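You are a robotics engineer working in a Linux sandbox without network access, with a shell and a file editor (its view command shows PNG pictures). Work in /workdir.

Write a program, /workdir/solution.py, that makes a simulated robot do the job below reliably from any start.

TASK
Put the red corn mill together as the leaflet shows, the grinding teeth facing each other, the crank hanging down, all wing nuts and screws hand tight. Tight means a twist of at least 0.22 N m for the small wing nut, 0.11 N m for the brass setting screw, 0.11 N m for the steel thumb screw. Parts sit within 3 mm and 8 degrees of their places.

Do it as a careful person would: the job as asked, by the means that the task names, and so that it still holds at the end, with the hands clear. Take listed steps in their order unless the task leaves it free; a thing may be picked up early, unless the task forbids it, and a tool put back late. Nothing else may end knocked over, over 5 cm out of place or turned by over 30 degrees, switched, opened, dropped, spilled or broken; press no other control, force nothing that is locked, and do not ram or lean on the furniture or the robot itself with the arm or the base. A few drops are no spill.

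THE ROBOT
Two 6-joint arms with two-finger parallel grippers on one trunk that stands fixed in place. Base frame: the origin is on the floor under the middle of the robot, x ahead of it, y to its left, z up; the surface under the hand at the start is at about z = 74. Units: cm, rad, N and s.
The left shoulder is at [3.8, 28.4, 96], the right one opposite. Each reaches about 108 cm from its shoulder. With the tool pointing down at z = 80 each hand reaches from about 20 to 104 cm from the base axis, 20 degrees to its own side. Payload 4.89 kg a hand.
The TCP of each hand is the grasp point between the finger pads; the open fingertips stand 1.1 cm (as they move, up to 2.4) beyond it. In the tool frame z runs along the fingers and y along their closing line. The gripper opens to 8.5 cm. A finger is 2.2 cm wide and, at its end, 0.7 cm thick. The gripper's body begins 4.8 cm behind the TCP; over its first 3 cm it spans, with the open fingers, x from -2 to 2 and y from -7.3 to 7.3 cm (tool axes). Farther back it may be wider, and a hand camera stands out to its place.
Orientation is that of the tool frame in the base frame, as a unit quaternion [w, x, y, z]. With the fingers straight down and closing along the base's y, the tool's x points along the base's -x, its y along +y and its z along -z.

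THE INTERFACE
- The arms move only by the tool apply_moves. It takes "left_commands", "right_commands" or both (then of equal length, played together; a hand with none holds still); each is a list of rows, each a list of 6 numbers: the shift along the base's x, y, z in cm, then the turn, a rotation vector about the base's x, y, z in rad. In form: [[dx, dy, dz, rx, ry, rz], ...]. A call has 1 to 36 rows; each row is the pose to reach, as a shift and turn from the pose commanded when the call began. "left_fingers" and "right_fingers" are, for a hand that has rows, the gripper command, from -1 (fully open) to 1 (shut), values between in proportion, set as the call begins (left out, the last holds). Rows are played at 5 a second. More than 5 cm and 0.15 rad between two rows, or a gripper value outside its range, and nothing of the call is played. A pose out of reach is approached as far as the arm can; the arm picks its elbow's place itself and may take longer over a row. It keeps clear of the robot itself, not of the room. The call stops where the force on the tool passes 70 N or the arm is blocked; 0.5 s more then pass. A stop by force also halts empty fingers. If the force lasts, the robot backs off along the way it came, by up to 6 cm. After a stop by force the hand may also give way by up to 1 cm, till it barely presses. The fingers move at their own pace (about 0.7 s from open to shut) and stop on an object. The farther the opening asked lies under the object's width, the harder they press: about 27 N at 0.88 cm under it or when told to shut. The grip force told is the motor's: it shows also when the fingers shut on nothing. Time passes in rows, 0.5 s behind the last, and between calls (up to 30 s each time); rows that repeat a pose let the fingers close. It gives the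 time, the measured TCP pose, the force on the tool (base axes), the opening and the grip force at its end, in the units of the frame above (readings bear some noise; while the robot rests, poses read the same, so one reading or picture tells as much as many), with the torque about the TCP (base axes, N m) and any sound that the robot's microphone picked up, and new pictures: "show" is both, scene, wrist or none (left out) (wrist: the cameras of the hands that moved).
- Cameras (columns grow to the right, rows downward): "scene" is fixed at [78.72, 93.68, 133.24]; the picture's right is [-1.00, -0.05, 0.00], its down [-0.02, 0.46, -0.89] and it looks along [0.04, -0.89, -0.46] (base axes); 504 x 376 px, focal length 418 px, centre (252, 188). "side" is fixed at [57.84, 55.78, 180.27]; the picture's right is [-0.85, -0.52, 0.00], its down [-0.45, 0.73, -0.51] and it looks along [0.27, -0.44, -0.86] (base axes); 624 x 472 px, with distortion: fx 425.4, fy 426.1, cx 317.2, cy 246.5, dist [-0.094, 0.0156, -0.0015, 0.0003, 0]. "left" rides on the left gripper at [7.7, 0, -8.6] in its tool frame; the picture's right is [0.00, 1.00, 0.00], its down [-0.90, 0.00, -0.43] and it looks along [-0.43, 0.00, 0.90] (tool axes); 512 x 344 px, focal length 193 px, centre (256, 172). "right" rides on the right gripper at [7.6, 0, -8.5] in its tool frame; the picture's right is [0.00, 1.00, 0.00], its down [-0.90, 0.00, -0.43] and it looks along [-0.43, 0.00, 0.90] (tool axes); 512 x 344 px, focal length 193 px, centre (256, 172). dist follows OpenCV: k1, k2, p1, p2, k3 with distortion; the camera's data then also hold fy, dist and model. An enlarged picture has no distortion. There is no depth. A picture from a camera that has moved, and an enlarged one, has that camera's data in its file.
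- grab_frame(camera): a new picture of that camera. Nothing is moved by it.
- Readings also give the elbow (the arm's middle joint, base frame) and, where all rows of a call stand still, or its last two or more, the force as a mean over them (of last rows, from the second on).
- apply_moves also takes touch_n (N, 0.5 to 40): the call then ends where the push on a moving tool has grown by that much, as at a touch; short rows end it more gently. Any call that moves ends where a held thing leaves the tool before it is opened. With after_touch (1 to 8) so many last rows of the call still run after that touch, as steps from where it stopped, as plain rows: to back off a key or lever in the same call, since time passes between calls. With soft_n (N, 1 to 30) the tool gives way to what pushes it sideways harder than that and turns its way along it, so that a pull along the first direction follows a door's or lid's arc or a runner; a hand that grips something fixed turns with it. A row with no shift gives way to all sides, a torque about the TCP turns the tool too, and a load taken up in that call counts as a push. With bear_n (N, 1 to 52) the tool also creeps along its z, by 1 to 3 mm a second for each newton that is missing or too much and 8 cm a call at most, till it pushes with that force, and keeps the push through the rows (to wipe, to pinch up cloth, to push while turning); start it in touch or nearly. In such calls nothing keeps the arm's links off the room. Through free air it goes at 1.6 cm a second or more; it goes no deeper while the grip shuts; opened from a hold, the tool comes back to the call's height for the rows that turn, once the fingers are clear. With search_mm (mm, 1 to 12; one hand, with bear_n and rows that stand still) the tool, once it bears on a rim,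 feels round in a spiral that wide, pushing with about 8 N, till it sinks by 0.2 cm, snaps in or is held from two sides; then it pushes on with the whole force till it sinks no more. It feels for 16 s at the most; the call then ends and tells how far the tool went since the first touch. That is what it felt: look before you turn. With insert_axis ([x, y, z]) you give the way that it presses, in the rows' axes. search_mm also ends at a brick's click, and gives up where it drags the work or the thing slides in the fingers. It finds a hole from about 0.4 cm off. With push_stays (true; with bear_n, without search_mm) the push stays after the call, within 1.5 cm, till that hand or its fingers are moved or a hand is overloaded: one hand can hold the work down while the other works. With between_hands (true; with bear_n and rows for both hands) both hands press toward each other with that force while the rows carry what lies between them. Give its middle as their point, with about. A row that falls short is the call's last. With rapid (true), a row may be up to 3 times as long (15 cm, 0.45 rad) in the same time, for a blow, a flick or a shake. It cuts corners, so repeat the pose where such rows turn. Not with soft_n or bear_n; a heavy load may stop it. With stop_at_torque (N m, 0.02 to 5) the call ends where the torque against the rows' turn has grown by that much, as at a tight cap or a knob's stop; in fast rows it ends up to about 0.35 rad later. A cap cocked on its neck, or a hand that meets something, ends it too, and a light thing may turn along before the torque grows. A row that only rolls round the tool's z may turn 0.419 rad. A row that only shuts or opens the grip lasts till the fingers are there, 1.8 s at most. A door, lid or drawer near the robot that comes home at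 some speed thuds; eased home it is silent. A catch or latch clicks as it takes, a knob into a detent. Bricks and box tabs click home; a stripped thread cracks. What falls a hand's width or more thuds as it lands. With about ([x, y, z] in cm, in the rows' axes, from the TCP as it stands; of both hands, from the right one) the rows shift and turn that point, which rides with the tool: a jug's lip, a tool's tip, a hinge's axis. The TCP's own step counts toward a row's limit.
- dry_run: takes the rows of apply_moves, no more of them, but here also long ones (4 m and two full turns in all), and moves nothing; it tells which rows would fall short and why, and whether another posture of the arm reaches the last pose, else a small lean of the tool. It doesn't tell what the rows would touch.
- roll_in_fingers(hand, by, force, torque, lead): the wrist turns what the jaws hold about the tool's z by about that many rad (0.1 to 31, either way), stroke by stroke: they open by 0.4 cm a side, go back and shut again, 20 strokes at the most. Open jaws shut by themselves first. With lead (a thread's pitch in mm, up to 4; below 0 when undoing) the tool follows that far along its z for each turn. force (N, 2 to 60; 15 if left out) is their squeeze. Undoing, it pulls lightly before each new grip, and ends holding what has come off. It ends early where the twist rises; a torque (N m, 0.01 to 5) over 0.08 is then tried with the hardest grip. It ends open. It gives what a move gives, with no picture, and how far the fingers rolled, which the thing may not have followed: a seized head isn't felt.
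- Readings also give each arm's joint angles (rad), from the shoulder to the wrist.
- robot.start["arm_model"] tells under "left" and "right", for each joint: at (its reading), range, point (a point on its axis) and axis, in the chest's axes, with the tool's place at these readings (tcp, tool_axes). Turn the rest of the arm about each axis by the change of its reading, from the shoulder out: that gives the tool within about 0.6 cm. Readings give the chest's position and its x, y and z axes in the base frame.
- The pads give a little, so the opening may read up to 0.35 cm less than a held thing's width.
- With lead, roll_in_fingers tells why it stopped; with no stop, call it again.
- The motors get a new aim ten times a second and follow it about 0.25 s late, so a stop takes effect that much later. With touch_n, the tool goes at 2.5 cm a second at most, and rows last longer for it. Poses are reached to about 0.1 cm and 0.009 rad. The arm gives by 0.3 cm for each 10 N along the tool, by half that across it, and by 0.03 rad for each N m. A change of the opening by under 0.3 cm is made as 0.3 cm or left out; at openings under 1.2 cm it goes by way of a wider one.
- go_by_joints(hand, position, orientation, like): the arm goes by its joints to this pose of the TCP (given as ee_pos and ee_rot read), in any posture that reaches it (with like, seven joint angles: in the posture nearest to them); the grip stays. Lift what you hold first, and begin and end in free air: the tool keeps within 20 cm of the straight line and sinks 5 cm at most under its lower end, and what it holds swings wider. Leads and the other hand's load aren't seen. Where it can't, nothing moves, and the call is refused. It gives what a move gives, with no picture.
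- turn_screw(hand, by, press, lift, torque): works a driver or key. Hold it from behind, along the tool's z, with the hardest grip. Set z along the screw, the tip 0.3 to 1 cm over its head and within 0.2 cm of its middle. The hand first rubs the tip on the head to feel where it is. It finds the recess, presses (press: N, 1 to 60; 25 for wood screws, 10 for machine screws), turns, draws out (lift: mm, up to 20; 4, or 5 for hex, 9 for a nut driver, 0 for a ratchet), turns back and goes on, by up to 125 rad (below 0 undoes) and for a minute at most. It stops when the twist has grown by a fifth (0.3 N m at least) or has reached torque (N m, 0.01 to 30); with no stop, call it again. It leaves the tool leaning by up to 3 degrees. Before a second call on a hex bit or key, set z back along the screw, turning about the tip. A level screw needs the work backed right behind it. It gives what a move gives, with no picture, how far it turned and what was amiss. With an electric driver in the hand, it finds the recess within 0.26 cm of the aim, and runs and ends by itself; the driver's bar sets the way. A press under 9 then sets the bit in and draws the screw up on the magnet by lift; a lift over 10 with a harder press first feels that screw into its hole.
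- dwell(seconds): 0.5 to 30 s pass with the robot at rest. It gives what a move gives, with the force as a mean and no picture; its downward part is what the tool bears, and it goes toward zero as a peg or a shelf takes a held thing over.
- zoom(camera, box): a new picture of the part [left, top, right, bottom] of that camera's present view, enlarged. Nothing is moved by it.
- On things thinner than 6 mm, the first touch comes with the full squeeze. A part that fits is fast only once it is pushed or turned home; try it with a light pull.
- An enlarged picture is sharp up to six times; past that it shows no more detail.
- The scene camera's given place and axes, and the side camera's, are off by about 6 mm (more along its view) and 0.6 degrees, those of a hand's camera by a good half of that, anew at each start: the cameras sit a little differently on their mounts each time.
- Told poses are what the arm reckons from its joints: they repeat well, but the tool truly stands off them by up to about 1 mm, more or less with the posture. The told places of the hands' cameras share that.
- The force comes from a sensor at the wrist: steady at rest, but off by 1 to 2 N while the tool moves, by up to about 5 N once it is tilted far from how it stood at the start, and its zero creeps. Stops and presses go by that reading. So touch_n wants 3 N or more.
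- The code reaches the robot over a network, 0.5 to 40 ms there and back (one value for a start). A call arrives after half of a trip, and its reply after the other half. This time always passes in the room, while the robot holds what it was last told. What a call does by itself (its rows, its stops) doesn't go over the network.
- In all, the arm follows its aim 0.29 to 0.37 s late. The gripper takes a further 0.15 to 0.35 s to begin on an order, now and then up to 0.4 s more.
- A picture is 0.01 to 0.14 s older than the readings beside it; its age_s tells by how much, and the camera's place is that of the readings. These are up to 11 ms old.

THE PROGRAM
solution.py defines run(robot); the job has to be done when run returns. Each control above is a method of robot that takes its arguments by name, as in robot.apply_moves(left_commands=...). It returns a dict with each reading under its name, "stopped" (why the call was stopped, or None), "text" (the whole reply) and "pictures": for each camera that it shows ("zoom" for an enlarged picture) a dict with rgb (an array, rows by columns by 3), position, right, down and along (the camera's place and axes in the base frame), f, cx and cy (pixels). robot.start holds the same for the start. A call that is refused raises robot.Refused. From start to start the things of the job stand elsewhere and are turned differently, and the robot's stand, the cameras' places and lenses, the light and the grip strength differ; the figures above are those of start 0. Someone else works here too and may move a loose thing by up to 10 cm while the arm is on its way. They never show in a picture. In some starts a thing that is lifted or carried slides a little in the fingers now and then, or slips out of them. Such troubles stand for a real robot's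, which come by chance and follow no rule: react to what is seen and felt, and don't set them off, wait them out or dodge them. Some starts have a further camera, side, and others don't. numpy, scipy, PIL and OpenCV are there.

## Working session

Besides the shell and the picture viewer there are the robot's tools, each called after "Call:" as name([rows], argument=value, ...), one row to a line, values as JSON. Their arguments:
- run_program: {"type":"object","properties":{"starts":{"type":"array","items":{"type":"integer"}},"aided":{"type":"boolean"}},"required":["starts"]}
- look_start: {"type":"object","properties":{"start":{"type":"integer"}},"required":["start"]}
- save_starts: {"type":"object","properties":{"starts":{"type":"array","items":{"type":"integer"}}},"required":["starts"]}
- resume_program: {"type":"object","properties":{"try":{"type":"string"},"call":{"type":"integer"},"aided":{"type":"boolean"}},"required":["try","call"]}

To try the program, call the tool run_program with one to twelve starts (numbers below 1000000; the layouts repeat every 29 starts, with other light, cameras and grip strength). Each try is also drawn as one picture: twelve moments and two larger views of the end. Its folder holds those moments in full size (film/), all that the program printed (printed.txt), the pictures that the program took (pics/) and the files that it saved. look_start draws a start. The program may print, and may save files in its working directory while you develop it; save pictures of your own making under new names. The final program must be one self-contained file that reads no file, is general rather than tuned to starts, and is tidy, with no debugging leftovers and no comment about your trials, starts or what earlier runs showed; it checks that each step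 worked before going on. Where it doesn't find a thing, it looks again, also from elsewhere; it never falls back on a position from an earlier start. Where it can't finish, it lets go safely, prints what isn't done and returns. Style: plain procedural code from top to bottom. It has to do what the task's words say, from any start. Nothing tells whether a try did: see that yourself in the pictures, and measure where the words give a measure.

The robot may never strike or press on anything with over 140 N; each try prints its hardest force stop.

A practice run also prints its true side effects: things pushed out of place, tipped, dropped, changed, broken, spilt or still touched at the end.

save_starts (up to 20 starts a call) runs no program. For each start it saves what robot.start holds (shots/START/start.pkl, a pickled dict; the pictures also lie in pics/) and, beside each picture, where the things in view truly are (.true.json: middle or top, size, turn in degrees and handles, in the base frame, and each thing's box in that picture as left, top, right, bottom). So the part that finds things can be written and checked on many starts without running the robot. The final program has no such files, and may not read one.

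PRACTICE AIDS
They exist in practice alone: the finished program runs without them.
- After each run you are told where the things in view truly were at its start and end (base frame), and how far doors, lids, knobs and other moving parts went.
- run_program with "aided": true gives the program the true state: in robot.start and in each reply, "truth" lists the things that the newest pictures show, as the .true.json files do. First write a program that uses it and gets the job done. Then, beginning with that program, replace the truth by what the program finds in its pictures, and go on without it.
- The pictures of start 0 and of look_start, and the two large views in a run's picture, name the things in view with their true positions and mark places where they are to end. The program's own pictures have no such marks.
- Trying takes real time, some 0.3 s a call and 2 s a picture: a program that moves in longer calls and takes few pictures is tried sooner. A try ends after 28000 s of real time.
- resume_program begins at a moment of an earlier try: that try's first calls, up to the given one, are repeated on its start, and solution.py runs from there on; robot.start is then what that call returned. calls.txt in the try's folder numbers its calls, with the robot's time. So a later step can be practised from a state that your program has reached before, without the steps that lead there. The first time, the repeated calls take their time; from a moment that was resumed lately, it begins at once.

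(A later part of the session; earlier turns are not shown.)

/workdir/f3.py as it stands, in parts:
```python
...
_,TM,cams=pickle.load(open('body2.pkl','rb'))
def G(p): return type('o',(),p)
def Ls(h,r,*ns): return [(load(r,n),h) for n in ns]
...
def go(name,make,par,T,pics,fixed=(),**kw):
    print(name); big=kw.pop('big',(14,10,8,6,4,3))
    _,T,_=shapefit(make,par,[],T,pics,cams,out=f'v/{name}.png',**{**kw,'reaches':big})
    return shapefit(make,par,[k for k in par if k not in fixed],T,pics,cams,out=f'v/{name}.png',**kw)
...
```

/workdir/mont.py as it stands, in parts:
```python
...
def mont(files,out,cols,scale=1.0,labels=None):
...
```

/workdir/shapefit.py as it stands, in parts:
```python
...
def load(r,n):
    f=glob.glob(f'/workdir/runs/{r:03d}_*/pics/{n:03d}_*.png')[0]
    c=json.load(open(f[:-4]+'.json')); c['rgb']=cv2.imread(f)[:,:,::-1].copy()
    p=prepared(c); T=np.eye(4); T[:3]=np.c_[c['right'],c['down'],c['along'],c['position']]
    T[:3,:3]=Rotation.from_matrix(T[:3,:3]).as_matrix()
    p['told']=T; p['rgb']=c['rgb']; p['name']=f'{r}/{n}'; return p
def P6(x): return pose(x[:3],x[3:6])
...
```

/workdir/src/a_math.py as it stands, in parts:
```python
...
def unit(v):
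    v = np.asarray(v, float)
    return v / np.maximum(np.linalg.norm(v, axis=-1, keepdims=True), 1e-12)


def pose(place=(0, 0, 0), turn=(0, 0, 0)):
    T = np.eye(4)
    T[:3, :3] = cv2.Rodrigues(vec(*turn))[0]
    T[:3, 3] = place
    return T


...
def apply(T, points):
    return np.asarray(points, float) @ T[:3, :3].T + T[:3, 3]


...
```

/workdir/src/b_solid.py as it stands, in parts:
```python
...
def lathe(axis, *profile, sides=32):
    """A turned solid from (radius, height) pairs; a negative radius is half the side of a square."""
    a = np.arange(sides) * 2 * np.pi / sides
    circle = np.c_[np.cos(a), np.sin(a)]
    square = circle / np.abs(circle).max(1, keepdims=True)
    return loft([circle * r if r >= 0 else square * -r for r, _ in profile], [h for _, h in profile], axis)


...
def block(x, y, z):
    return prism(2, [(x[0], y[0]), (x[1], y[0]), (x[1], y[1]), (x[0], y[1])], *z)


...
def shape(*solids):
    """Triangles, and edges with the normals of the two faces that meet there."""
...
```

View /workdir/v/a.png

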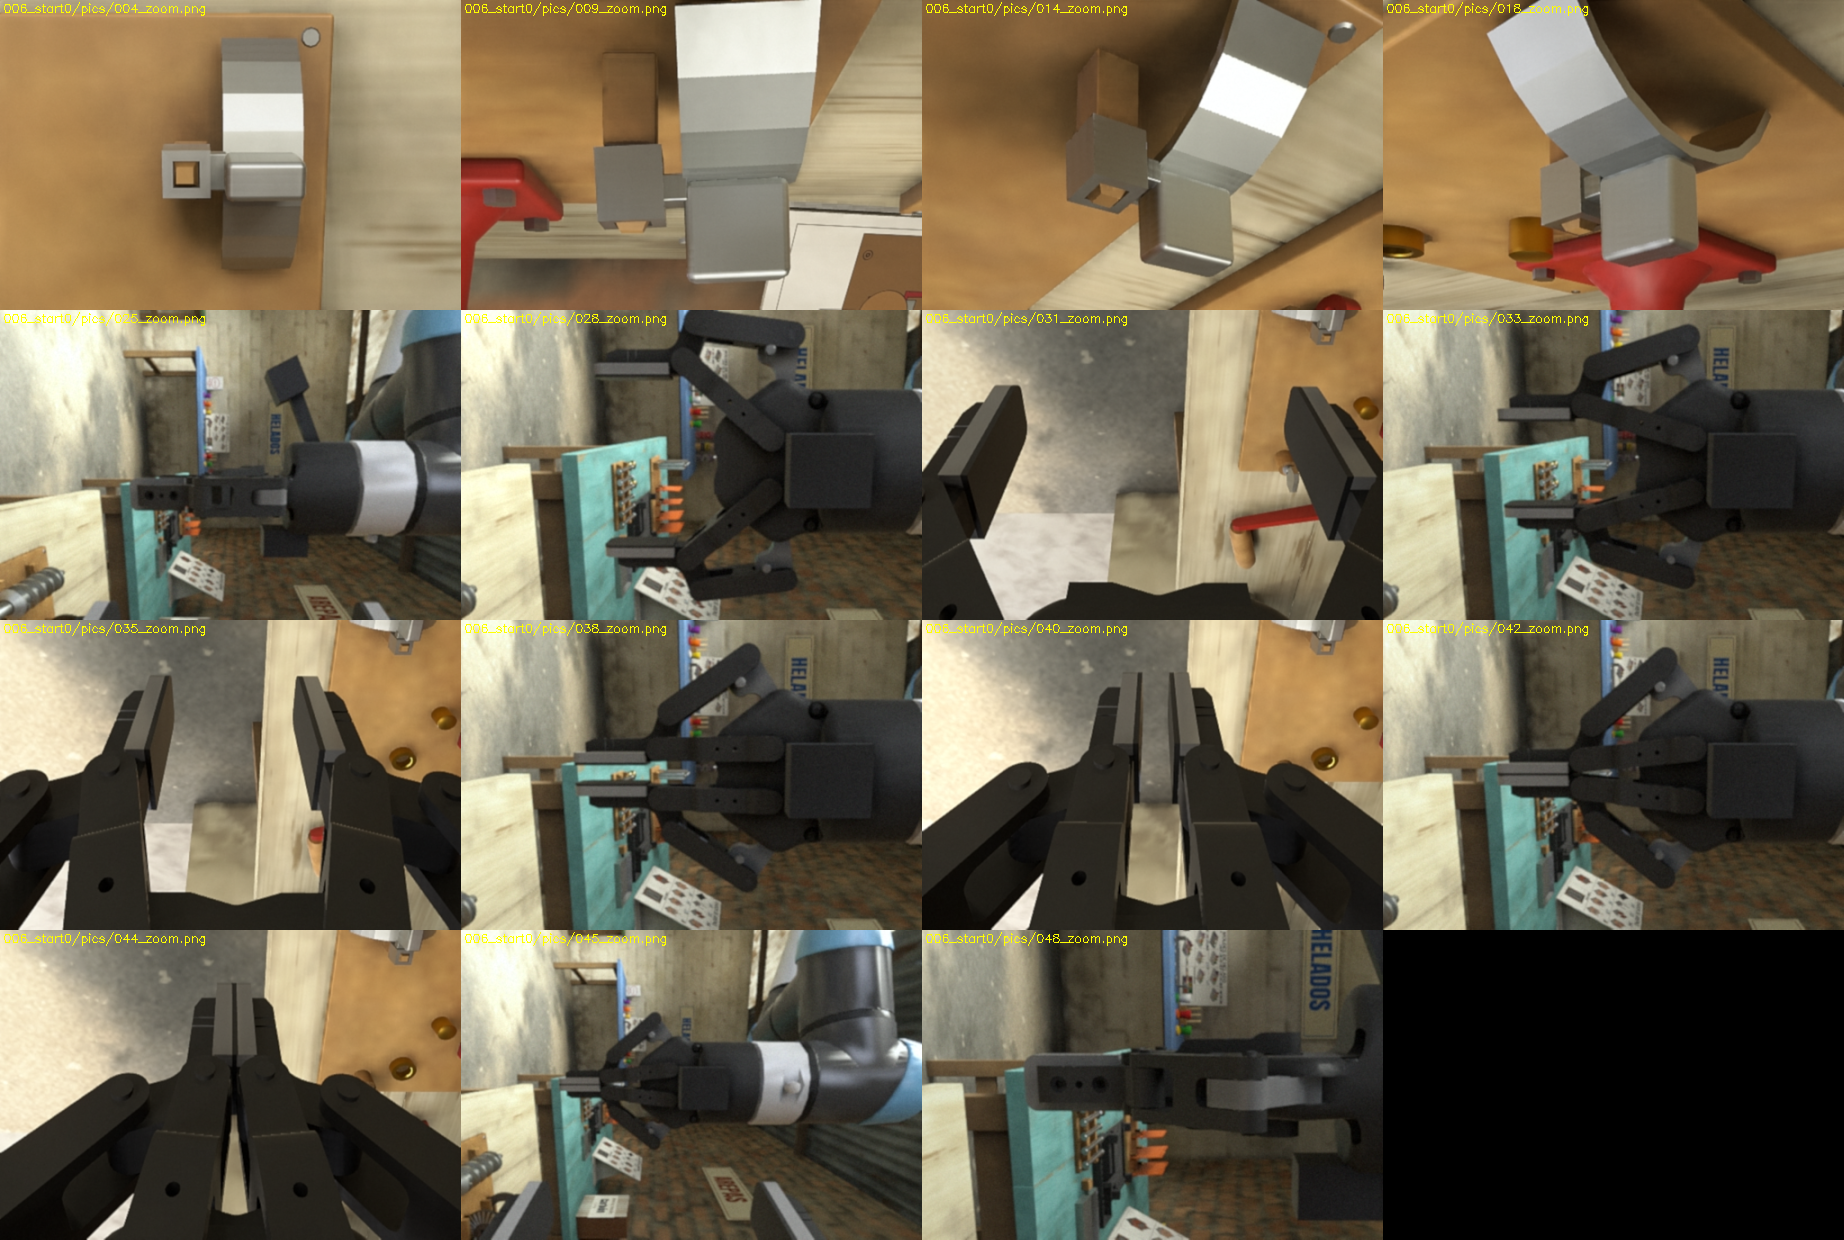

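```bash
cd /workdir; cat > f6.py <<'E'
exec(open('f3.py').read().split("if __name__")[0])
def guard(p):
    g=G(p); a=np.linspace(-g.a,g.a,9)
    sec=np.array([(g.ri,g.y0),(g.ro,g.y0),(g.ro,g.y1),(g.ri,g.y1)])
    arch=np.stack([sec[:,0]*np.sin(a)[:,None],sec[:,1]+0*a[:,None],sec[:,0]*np.cos(a)[:,None]+g.zc],-1)
    arch=np.concatenate([arch[:1].mean(1,keepdims=True)+0*arch[:1],arch,arch[-1:].mean(1,keepdims=True)+0*arch[:1]])
    sock=lathe(2,(-g.si,0),(-g.so,0),(-g.so,g.h),(-g.si,g.h),(-g.si,0),sides=8)
    web=block((-g.wx,g.wx),(g.so,g.ty0),(g.wz0,g.wz1))
    tab=block((-g.tx,g.tx),(g.ty0,g.ty1),(g.tz0,g.tz1))
    return shape(arch,sock,web,tab)
def camof(p,h): return p['told']@P6(cams[h])
def hitp(p,h,u,ax,val):
    C=camof(p,h); d=C[:3,:3]@np.r_[(vec(*u)-p['centre'])/p['f'],1]; return C[:3,3]+d*(val-C[ax,3])/d[ax]
p=load(6,9); k=1/.9
for u in [(596-461,147),(662-461,147),(600-461,225),(690-461,180),(790-461,180),(690-461,276),(788-461,272),(664-461,176),(664-461,200)]: print(hitp(p,'left',vec(*u)*k,0,69.8))
p=load(6,25); print('side of gripper (tool x, z)')
for u in [(130,493),(190,493),(265,373),(297,356),(308,388),(278,404),(262,528),(262,556),(307,556),(290,445),(290,530),(355,442),(415,442),(415,535),(200,473),(200,515),(260,468)]:
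    q=hitp(p,'right',(vec(*u)-(0,310))*k,1,11.0); print(u,(np.array([55-q[0],100-q[2]])).round(1))
p=load(6,38); print('front (tool y,z) w=.91')
for u in [(575,755),(587,740),(620,737),(650,735),(660,712),(745,645),(760,655),(745,715),(785,745),(870,745),(870,816),(820,700),(900,700)]:
    q=hitp(p,'right',(vec(*u)-(461,620))*k,1,11 if u[0]<780 or u[1]==700 else 6.5); print(u,(np.array([55-q[0],100-q[2]])).round(1))
p=load(6,28); print('front (tool y,z) w=8.5')
for u in [(595,370),(605,350),(670,348),(682,318),(700,311),(800,325),(715,450)]:
    q=hitp(p,'right',(vec(*u)-(461,310))*k,1,11); print(u,(np.array([55-q[0],100-q[2]])).round(1))
go('guard',guard,dict(a=1.05,ri=4.5,ro=4.8,y0=1.3,y1=3.9,zc=-4.1,si=.44,so=.75,h=1.6,wx=.5,wz0=.5,wz1=1.1,tx=.7,ty0=1.3,ty1=3.7,tz0=.7,tz1=3.0),pose((70.5,3.35,77.1),(-.05,0,0)),Ls('left',6,4,9,14,18),tsig=(.3,.3,.3,.03,.01,.03),cols=4,sc=1,ssig=.25,big=(20,16,14,10,8,6),reaches=(16,14,12,10,7,5,4,3,2.5,2,2))
E
python3 f6.py
```

```text
[69.8    2.803 77.141]
[69.8    4.267 77.136]
[69.8    2.874 78.822]
[69.8    4.892 77.839]
[69.8    7.12  77.831]
[69.8    4.901 79.936]
[69.8    7.119 79.839]
[69.8    4.312 77.755]
[69.8    4.312 78.273]
side of gripper (tool x, z)
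(130, 493) [-0.3  2.2]
(190, 493) [-0.3 -2.6]
(265, 373) [ 8.4 -8.3]
(297, 356) [  9.5 -10.5]
(308, 388) [  7.4 -11.4]
(278, 404) [ 6.3 -9.3]
(262, 528) [-3.  -8.3]
(262, 556) [-5.4 -8.4]
(307, 556) [ -5.4 -12.1]
(290, 445) [  3.4 -10.3]
(290, 530) [ -3.2 -10.6]
(355, 442) [  3.6 -15.2]
(415, 442) [  3.6 -19.7]
(415, 535) [ -3.6 -20.7]
(200, 473) [ 1.3 -3.4]
(200, 515) [-2.  -3.3]
(260, 468) [ 1.7 -8.1]
front (tool y,z) w=.91
(575, 755) [0.9 2.2]
(587, 740) [1.6 1.5]
(620, 737) [ 1.8 -0.2]
(650, 735) [ 1.9 -1.7]
(660, 712) [ 3.  -2.2]
(745, 645) [ 6.2 -6.5]
(760, 655) [ 5.7 -7.2]
(745, 715) [ 2.9 -6.5]
(785, 745) [ 1.5 -8.1]
(870, 745) [  1.5 -11.7]
(870, 816) [ -1.5 -11.9]
(820, 700) [  3.6 -10.2]
(900, 700) [  3.6 -14.2]
front (tool y,z) w=8.5
(595, 370) [4.5 0.9]
(605, 350) [5.5 0.4]
(670, 348) [ 5.6 -2.8]
(682, 318) [ 6.9 -3.4]
(700, 311) [ 7.2 -4.3]
(800, 325) [ 6.6 -9.1]
(715, 450) [ 0.7 -5. ]
guard
inl [0.49, 0.31, 0.57, 0.48]

pose [70.665  3.427 77.06 ] [-0.044 -0.001  0.008]
inl [0.83, 0.77, 0.86, 0.86]
a=1.048, ri=4.492, ro=4.798, y0=1.188, y1=3.804, zc=-3.997, si=0.418, so=0.754, h=1.605, wx=0.590, wz0=0.623, wz1=1.149, tx=0.489, ty0=1.211, ty1=3.576, tz0=0.777, tz1=2.964
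pose [70.568  3.49  77.087] [-0.047 -0.    -0.001]
```

View /workdir/v/guard.png

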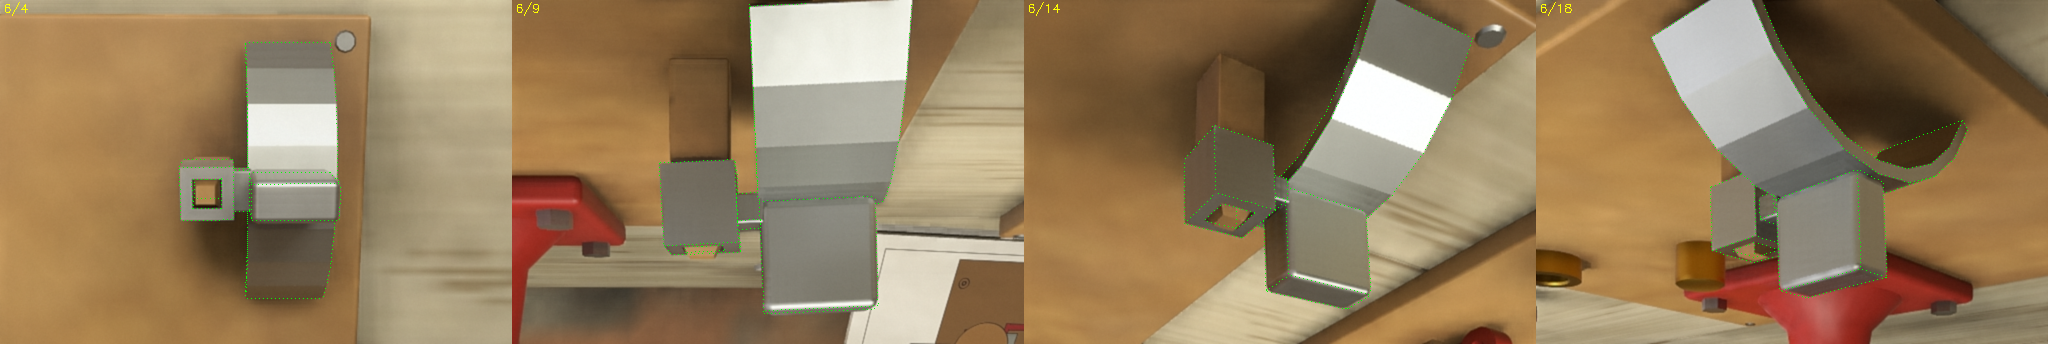

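```bash
cd /workdir; cat > f7.py <<'E'
exec(open('f3.py').read().split("if __name__")[0])
def camof(p,h): return p['told']@P6(cams[h])
def hitp(r,n,h,u,ax,val):
    p=load(r,n);C=camof(p,h); d=C[:3,:3]@np.r_[(vec(*u)-p['centre'])/p['f'],1]; return (C[:3,3]+d*(val-C[ax,3])/d[ax]).round(2)
def tri(*o):
    M=np.zeros((3,3));b=np.zeros(3)
    for r,n,h,u in o:
        p=load(r,n);C=camof(p,h); d=unit(C[:3,:3]@np.r_[(vec(*u)-p['centre'])/p['f'],1]);P=np.eye(3)-np.outer(d,d);M+=P;b+=P@C[:3,3]
    return np.linalg.solve(M,b).round(2)
L='left'
print('tray',hitp(5,4,L,(34,101),2,75.05),hitp(5,4,L,(478,102),2,75.05),hitp(5,27,L,(300,269),2,75.05),hitp(3,7,L,(480,315),2,75.05))
print('board',hitp(6,4,L,(370,16),2,75.05),hitp(4,5,L,(452,101),2,75.05),hitp(5,95,'right',(451,35),2,75.05))
print('ring slot',tri((5,33,L,(345,70)),(5,22,L,(262,90))),tri((5,47,L,(8,60)),(5,43,L,(165,60))))
print('slot',[hitp(5,22,L,u,2,76.4) for u in [(203,90),(199,297),(227,90)]],[hitp(5,23,L,u,2,76.4) for u in [(257,88),(281,88),(281,296)]])
print('slot h',[hitp(5,33,L,u,1,35.95) for u in [(357,70),(407,72),(345,292),(390,279)]],[hitp(5,43,L,u,1,26.9) for u in [(103,62),(155,61),(102,292),(146,302)]])
print('clip',[hitp(5,44,L,u,1,18.9) for u in [(180,84),(196,86),(190,140),(203,142),(202,223),(214,225),(208,265),(219,268)]])
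print('clip top',[hitp(5,24,L,u,2,76.) for u in [(226,88),(228,138),(273,88),(292,138),(234,222),(297,222),(297,269)]])
print('pegs',tri((5,26,L,(458,202)),(5,35,L,(393,292))),tri((5,26,L,(207,206)),(5,46,L,(375,82))))
print('cradle',[hitp(5,13,L,u,0,67.4) for u in [(190,92),(215,92),(187,112),(187,130),(380,130),(411,130)]],[hitp(5,6,L,u,2,76.6) for u in [(114,57),(172,106),(120,310)]])
print('socket',hitp(5,89,'right',(204,135),0,70.5),hitp(5,89,'right',(361,135),0,70.5))
for i in range(20):
    s=pickle.load(open(f'shots/{i}/start.pkl','rb')); c=s['pictures']['left']
    lab=cv2.cvtColor(c['rgb'],cv2.COLOR_RGB2Lab).astype(float)
    T=np.eye(4); T[:3]=np.c_[c['right'],c['down'],c['along'],c['position']]
    xs=np.arange(60,125,.25); ys=np.arange(-5,60,.25); P=np.stack(np.meshgrid(ys,xs)[::-1]+(np.full((260,260),74.),),-1)
    q=apply(inv(T),P); u=(q[...,:2]/q[...,2:]*193+(255.5,171.5)).astype(np.float32)
    im=cv2.remap(c['rgb'][:,:,::-1].copy(),u,None,cv2.INTER_LINEAR); cv2.line(im,(0,160),(260,160),(0,255,0)); cv2.imwrite(f'v/l{i}.png',im)
mont([f'v/l{i}.png' for i in range(20)],'v/a.png',7,1)
E
python3 f7.py
```

```text
tray [66.15 15.67 75.05] [66.16 38.94 75.05] [94.55 24.55 75.05] [94.39 38.85 75.05]
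board [65.64  8.44 75.05] [91.46  8.44 75.05] [ 65.76 -17.33  75.05]
ring slot [77.6  35.49 76.74] [76.49  8.49 93.55]
slot [array([77.56, 33.85, 76.4 ]), array([83.63, 33.9 , 76.4 ]), array([77.56, 34.55, 76.4 ])] [array([77.5 , 28.36, 76.4 ]), array([77.49, 29.06, 76.4 ]), array([83.62, 29.07, 76.4 ])]
slot h [array([77.56, 35.95, 76.73]), array([77.69, 35.95, 74.97]), array([83.58, 35.95, 76.68]), array([83.5 , 35.95, 74.96])] [array([77.58, 26.9 , 75.01]), array([77.51, 26.9 , 76.86]), array([83.59, 26.9 , 74.98]), array([83.52, 26.9 , 76.79])]
clip [array([80.39, 18.9 , 73.25]), array([80.31, 18.9 , 74.49]), array([82.57, 18.9 , 73.28]), array([82.44, 18.9 , 74.35]), array([86.4 , 18.9 , 73.07]), array([86.15, 18.9 , 74.16]), array([88.65, 18.9 , 72.94]), array([88.41, 18.9 , 73.98])]
clip top [array([80.27, 18.89, 76.  ]), array([82.3 , 18.86, 76.  ]), array([80.26, 20.81, 76.  ]), array([82.28, 21.5 , 76.  ]), array([85.8 , 18.92, 76.  ]), array([85.78, 21.57, 76.  ]), array([87.8 , 21.49, 76.  ])]
pegs [91.56 36.04 75.48] [91.53 30.17 75.67]
cradle [array([67.4 , 24.63, 75.2 ]), array([67.4 , 25.65, 75.2 ]), array([67.4 , 24.51, 76.  ]), array([67.4 , 24.5 , 76.72]), array([67.4 , 32.41, 76.7 ]), array([67.4 , 33.68, 76.69])] [array([67.53, 24.48, 76.6 ]), array([68.49, 25.64, 76.6 ]), array([72.65, 24.53, 76.6 ])]
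socket [ 70.5  -15.55  76.66] [ 70.5  -13.34  76.66]
```

View /workdir/v/a.png

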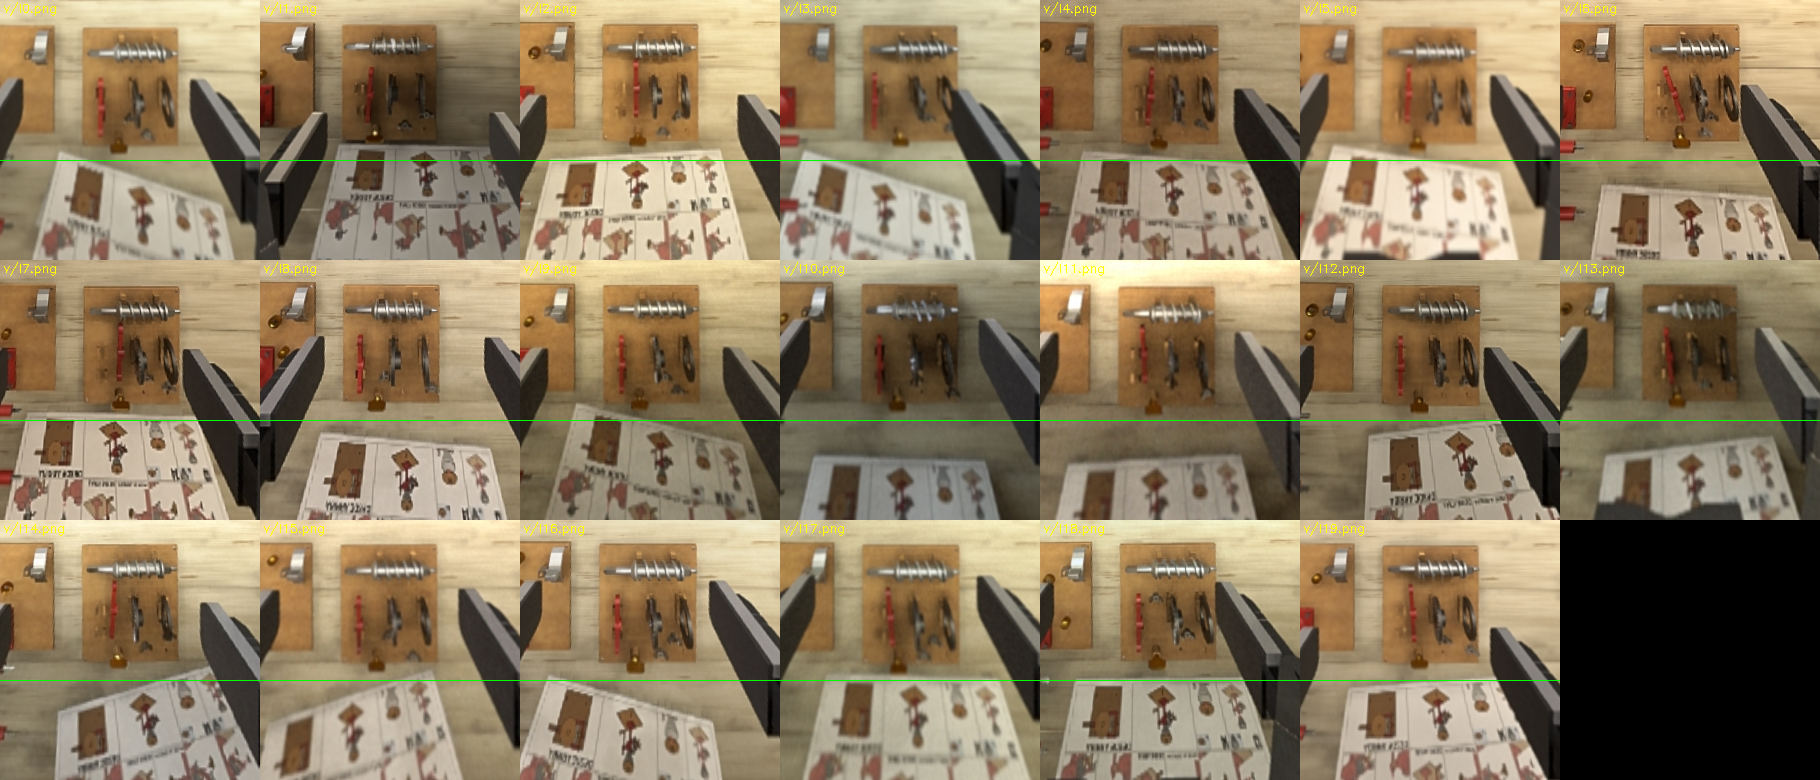

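```bash
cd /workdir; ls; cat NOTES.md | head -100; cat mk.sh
```

```text
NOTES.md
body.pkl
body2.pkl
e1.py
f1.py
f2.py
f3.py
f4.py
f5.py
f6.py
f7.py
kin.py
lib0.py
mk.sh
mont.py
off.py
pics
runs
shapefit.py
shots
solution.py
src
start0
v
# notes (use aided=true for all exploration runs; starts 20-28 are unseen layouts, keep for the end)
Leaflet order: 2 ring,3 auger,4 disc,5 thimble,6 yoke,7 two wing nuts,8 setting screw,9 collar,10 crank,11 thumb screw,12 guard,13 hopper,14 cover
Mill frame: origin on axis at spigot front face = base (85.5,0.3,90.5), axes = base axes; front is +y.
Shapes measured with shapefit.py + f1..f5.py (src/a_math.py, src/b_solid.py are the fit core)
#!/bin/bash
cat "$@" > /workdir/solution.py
```

```bash
cd /workdir; cat src/a_math.py src/b_solid.py
```

```text
import cv2
import numpy as np
from scipy.spatial.transform import Rotation

X, Y, Z = np.eye(3)


# ---------------------------------------------------------------- poses (4 x 4 matrices, cm)

def vec(*values):
    return np.array(values, float)


def unit(v):
    v = np.asarray(v, float)
    return v / np.maximum(np.linalg.norm(v, axis=-1, keepdims=True), 1e-12)


def pose(place=(0, 0, 0), turn=(0, 0, 0)):
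    T = np.eye(4)
    T[:3, :3] = cv2.Rodrigues(vec(*turn))[0]
    T[:3, 3] = place
    return T


def shift(x=0.0, y=0.0, z=0.0):
    return pose((x, y, z))


def spin(axis, angle):
    return pose(turn=np.asarray(axis, float) * angle)


def aim(place, z, x):
    """The pose at a place with its z along one direction and its x toward another."""
    z = unit(z)
    x = unit(x - z * np.dot(x, z))
    T = np.eye(4)
    T[:3] = np.c_[x, np.cross(z, x), z, place]
    return T


def inv(T):
    return np.linalg.inv(T)


def apply(T, points):
    return np.asarray(points, float) @ T[:3, :3].T + T[:3, 3]


def turn_of(T):
    return Rotation.from_matrix(T[:3, :3]).as_rotvec()


def moved(T, offset):
    """T shifted by an offset given in the outer frame."""
    return pose(offset) @ T


def distance(a, b):
    return float(np.linalg.norm(a[:3, 3] - b[:3, 3]))


def angle(a, b):
    return float(np.linalg.norm(turn_of(inv(a) @ b)))


# ---------------------------------------------------------------- solids and their outlines

def loft(outlines, heights, axis):
    """A solid through flat outlines that are stacked along axis 0, 1 or 2."""
    rings = np.array([np.c_[o, np.full(len(o), h)] for o, h in zip(outlines, heights)])
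    return rings[..., [[2, 0, 1], [0, 2, 1], [0, 1, 2]][axis]]


def lathe(axis, *profile, sides=32):
    """A turned solid from (radius, height) pairs; a negative radius is half the side of a square."""
    a = np.arange(sides) * 2 * np.pi / sides
    circle = np.c_[np.cos(a), np.sin(a)]
    square = circle / np.abs(circle).max(1, keepdims=True)
    return loft([circle * r if r >= 0 else square * -r for r, _ in profile], [h for _, h in profile], axis)


def rod(axis, radius, low, high, sides=32):
    return lathe(axis, (0, low), (radius, low), (radius, high), (0, high), sides=sides)


def prism(axis, outline, low, high):
    outline = np.asarray(outline, float)
    middle = np.broadcast_to(outline.mean(0), outline.shape)
    return loft([middle, outline, outline, middle], [low, low, high, high], axis)


def block(x, y, z):
    return prism(2, [(x[0], y[0]), (x[1], y[0]), (x[1], y[1]), (x[0], y[1])], *z)


def mirrored(solid, axis=0):
    return [solid, solid * np.where(np.arange(3) == axis, -1, 1)]


def shape(*solids):
    """Triangles, and edges with the normals of the two faces that meet there."""
    triangles, edges = [], []
    for s in solids:
        n = np.roll(s, -1, 1)
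        triangles += [np.stack([s[:-1], n[:-1], n[1:]], 2), np.stack([s[:-1], n[1:], s[1:]], 2)]
        normal = unit(np.cross(n[1:] - s[:-1], s[1:] - n[:-1]))
        padded = np.concatenate([normal[-1:], normal, normal[:1]])
        first = 0 if np.allclose(s[0], s[-1]) else 1
        edges += [np.stack([s, n, padded[:-1], padded[1:]], 2)[first:-1],
                  np.stack([s[:-1], s[1:], np.roll(normal, 1, 1), normal], 2)]
    triangles = np.concatenate([t.reshape(-1, 3, 3) for t in triangles])
    edges = np.concatenate([e.reshape(-1, 4, 3) for e in edges])
    area = np.linalg.norm(np.cross(triangles[:, 1] - triangles[:, 0], triangles[:, 2] - triangles[:, 0]), axis=1)
    return {"triangles": triangles[area > 1e-6], "edges": edges}


def pixels(picture, points):
    """Pixel places of points given in the camera's frame."""
    return points[..., :2] / np.maximum(points[..., 2:], 0.5) * picture["f"] + picture["centre"]


def hidden(points, triangles, slack=0.06):
    """Which points (camera frame) lie behind one of the triangles."""
    a, b, c = triangles[triangles[:, :, 2].max(1) > 0].transpose(1, 0, 2)
    planes = np.stack([np.cross(b, c), np.cross(c, a), np.cross(a, b)])
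    volume = (a * planes[0]).sum(1)
    planes = (planes / np.where(np.abs(volume) < 1e-9, 1e-9, volume)[:, None]).astype(np.float32)
    rays = points.astype(np.float32)
    u, v, w = rays @ planes[0].T, rays @ planes[1].T, rays @ planes[2].T
    behind = u + v + w > 1 + slack / np.linalg.norm(points, axis=1)[:, None]
    return ((u > 0) & (v > 0) & (w > 0) & behind).any(1)


def outline(picture, form, seen, blockers=(), gap=4.0):
    """Points on the edges of a shape that show in a picture, and the edges' directions (shape's frame).

    seen is the shape's pose in the camera's frame; blockers are (shape, seen) pairs that may hide it."""
    a, b, n1, n2 = form["edges"].transpose(1, 0, 2)
    sight = unit((a + b) / 2 - inv(seen)[:3, 3])
    rim = (n1 * sight).sum(1) * (n2 * sight).sum(1) < 0
    sharp = np.abs((n1 * n2).sum(1)) < 0.8
    span = np.linalg.norm(pixels(picture, apply(seen, b)) - pixels(picture, apply(seen, a)), axis=1)
    ends = np.cumsum(np.minimum(span, 600) * (rim | sharp))
    marks = np.arange(gap / 2, ends[-1], gap)
    k = np.searchsorted(ends, marks)
    share = (ends[k] - marks) / np.minimum(span[k], 600)
    points = a[k] + share[:, None] * (b - a)[k]
    q = apply(seen, points)
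    at = pixels(picture, q)
    keep = (q[:, 2] > 1) & (at > 3).all(1) & (at < vec(*picture["image"].shape[1::-1]) - 4).all(1)
    normal = unit(np.cross(sight[k], (b - a)[k])) @ seen[:3, :3].T * 0.004
    solid = np.concatenate([apply(T, f["triangles"]) for f, T in [(form, seen), *blockers]])
    keep[keep] = ~(hidden((q + normal)[keep], solid) & hidden((q - normal)[keep], solid))
    return points[keep], unit(b - a)[k][keep], rim[k][keep], k[keep], share[keep]


def edge_frames(picture, seen, points, directions):
    """Pixel places of outline points and the unit normals of the outline there."""
    at = pixels(picture, apply(seen, points))
    along = unit(pixels(picture, apply(seen, points + 0.01 * directions)) - at)
    return at, along[:, ::-1] * (1, -1)


def edge_offsets(picture, at, normal, reach):
    """How far along each normal the likeliest colour edge lies (pixels), and how strong it is."""
    n = int(np.ceil(reach)) + 2
    steps = np.arange(-n, n + 1.0)
    grid = (at[:, None, None] + steps[:, None, None] * normal[:, None, None]
            + np.arange(-2.0, 3)[:, None] * (normal[:, ::-1] * (1, -1))[:, None, None])
    grid = grid.reshape(len(at), -1, 2).astype(np.float32)
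    colour = cv2.remap(picture["image"], grid, None, cv2.INTER_LINEAR, borderMode=cv2.BORDER_REPLICATE)
    colour = colour.reshape(len(at), len(steps), 5, 3).mean(2)
    g = np.linalg.norm(colour[:, 2:] - colour[:, :-2], axis=2)
    left, mid, right = g[:, :-2], g[:, 1:-1], g[:, 2:]
    merit = (mid >= left) * (mid > right) * mid / (mid + 8) * np.exp(-(steps[2:-2] / reach) ** 2)
    rows, best = np.arange(len(at)), merit.argmax(1)
    left, mid, right = left[rows, best], mid[rows, best], right[rows, best]
    fine = np.clip(0.5 * (right - left) / np.maximum(2 * mid - left - right, 1e-6), -0.5, 0.5)
    return steps[2:-2][best] + fine, mid * (merit.max(1) > 0)


def prepared(raw):
    """A picture in Lab colours, with its lens data."""
    lab = cv2.cvtColor(np.asarray(raw["rgb"], np.float32) / 255, cv2.COLOR_RGB2Lab)
    image = cv2.GaussianBlur(lab * np.float32([1, 1.2, 1.2]), (0, 0), 0.9)
    return {"image": image, "f": float(raw["f"]), "centre": vec(raw["cx"], raw["cy"]) - 0.5}
```

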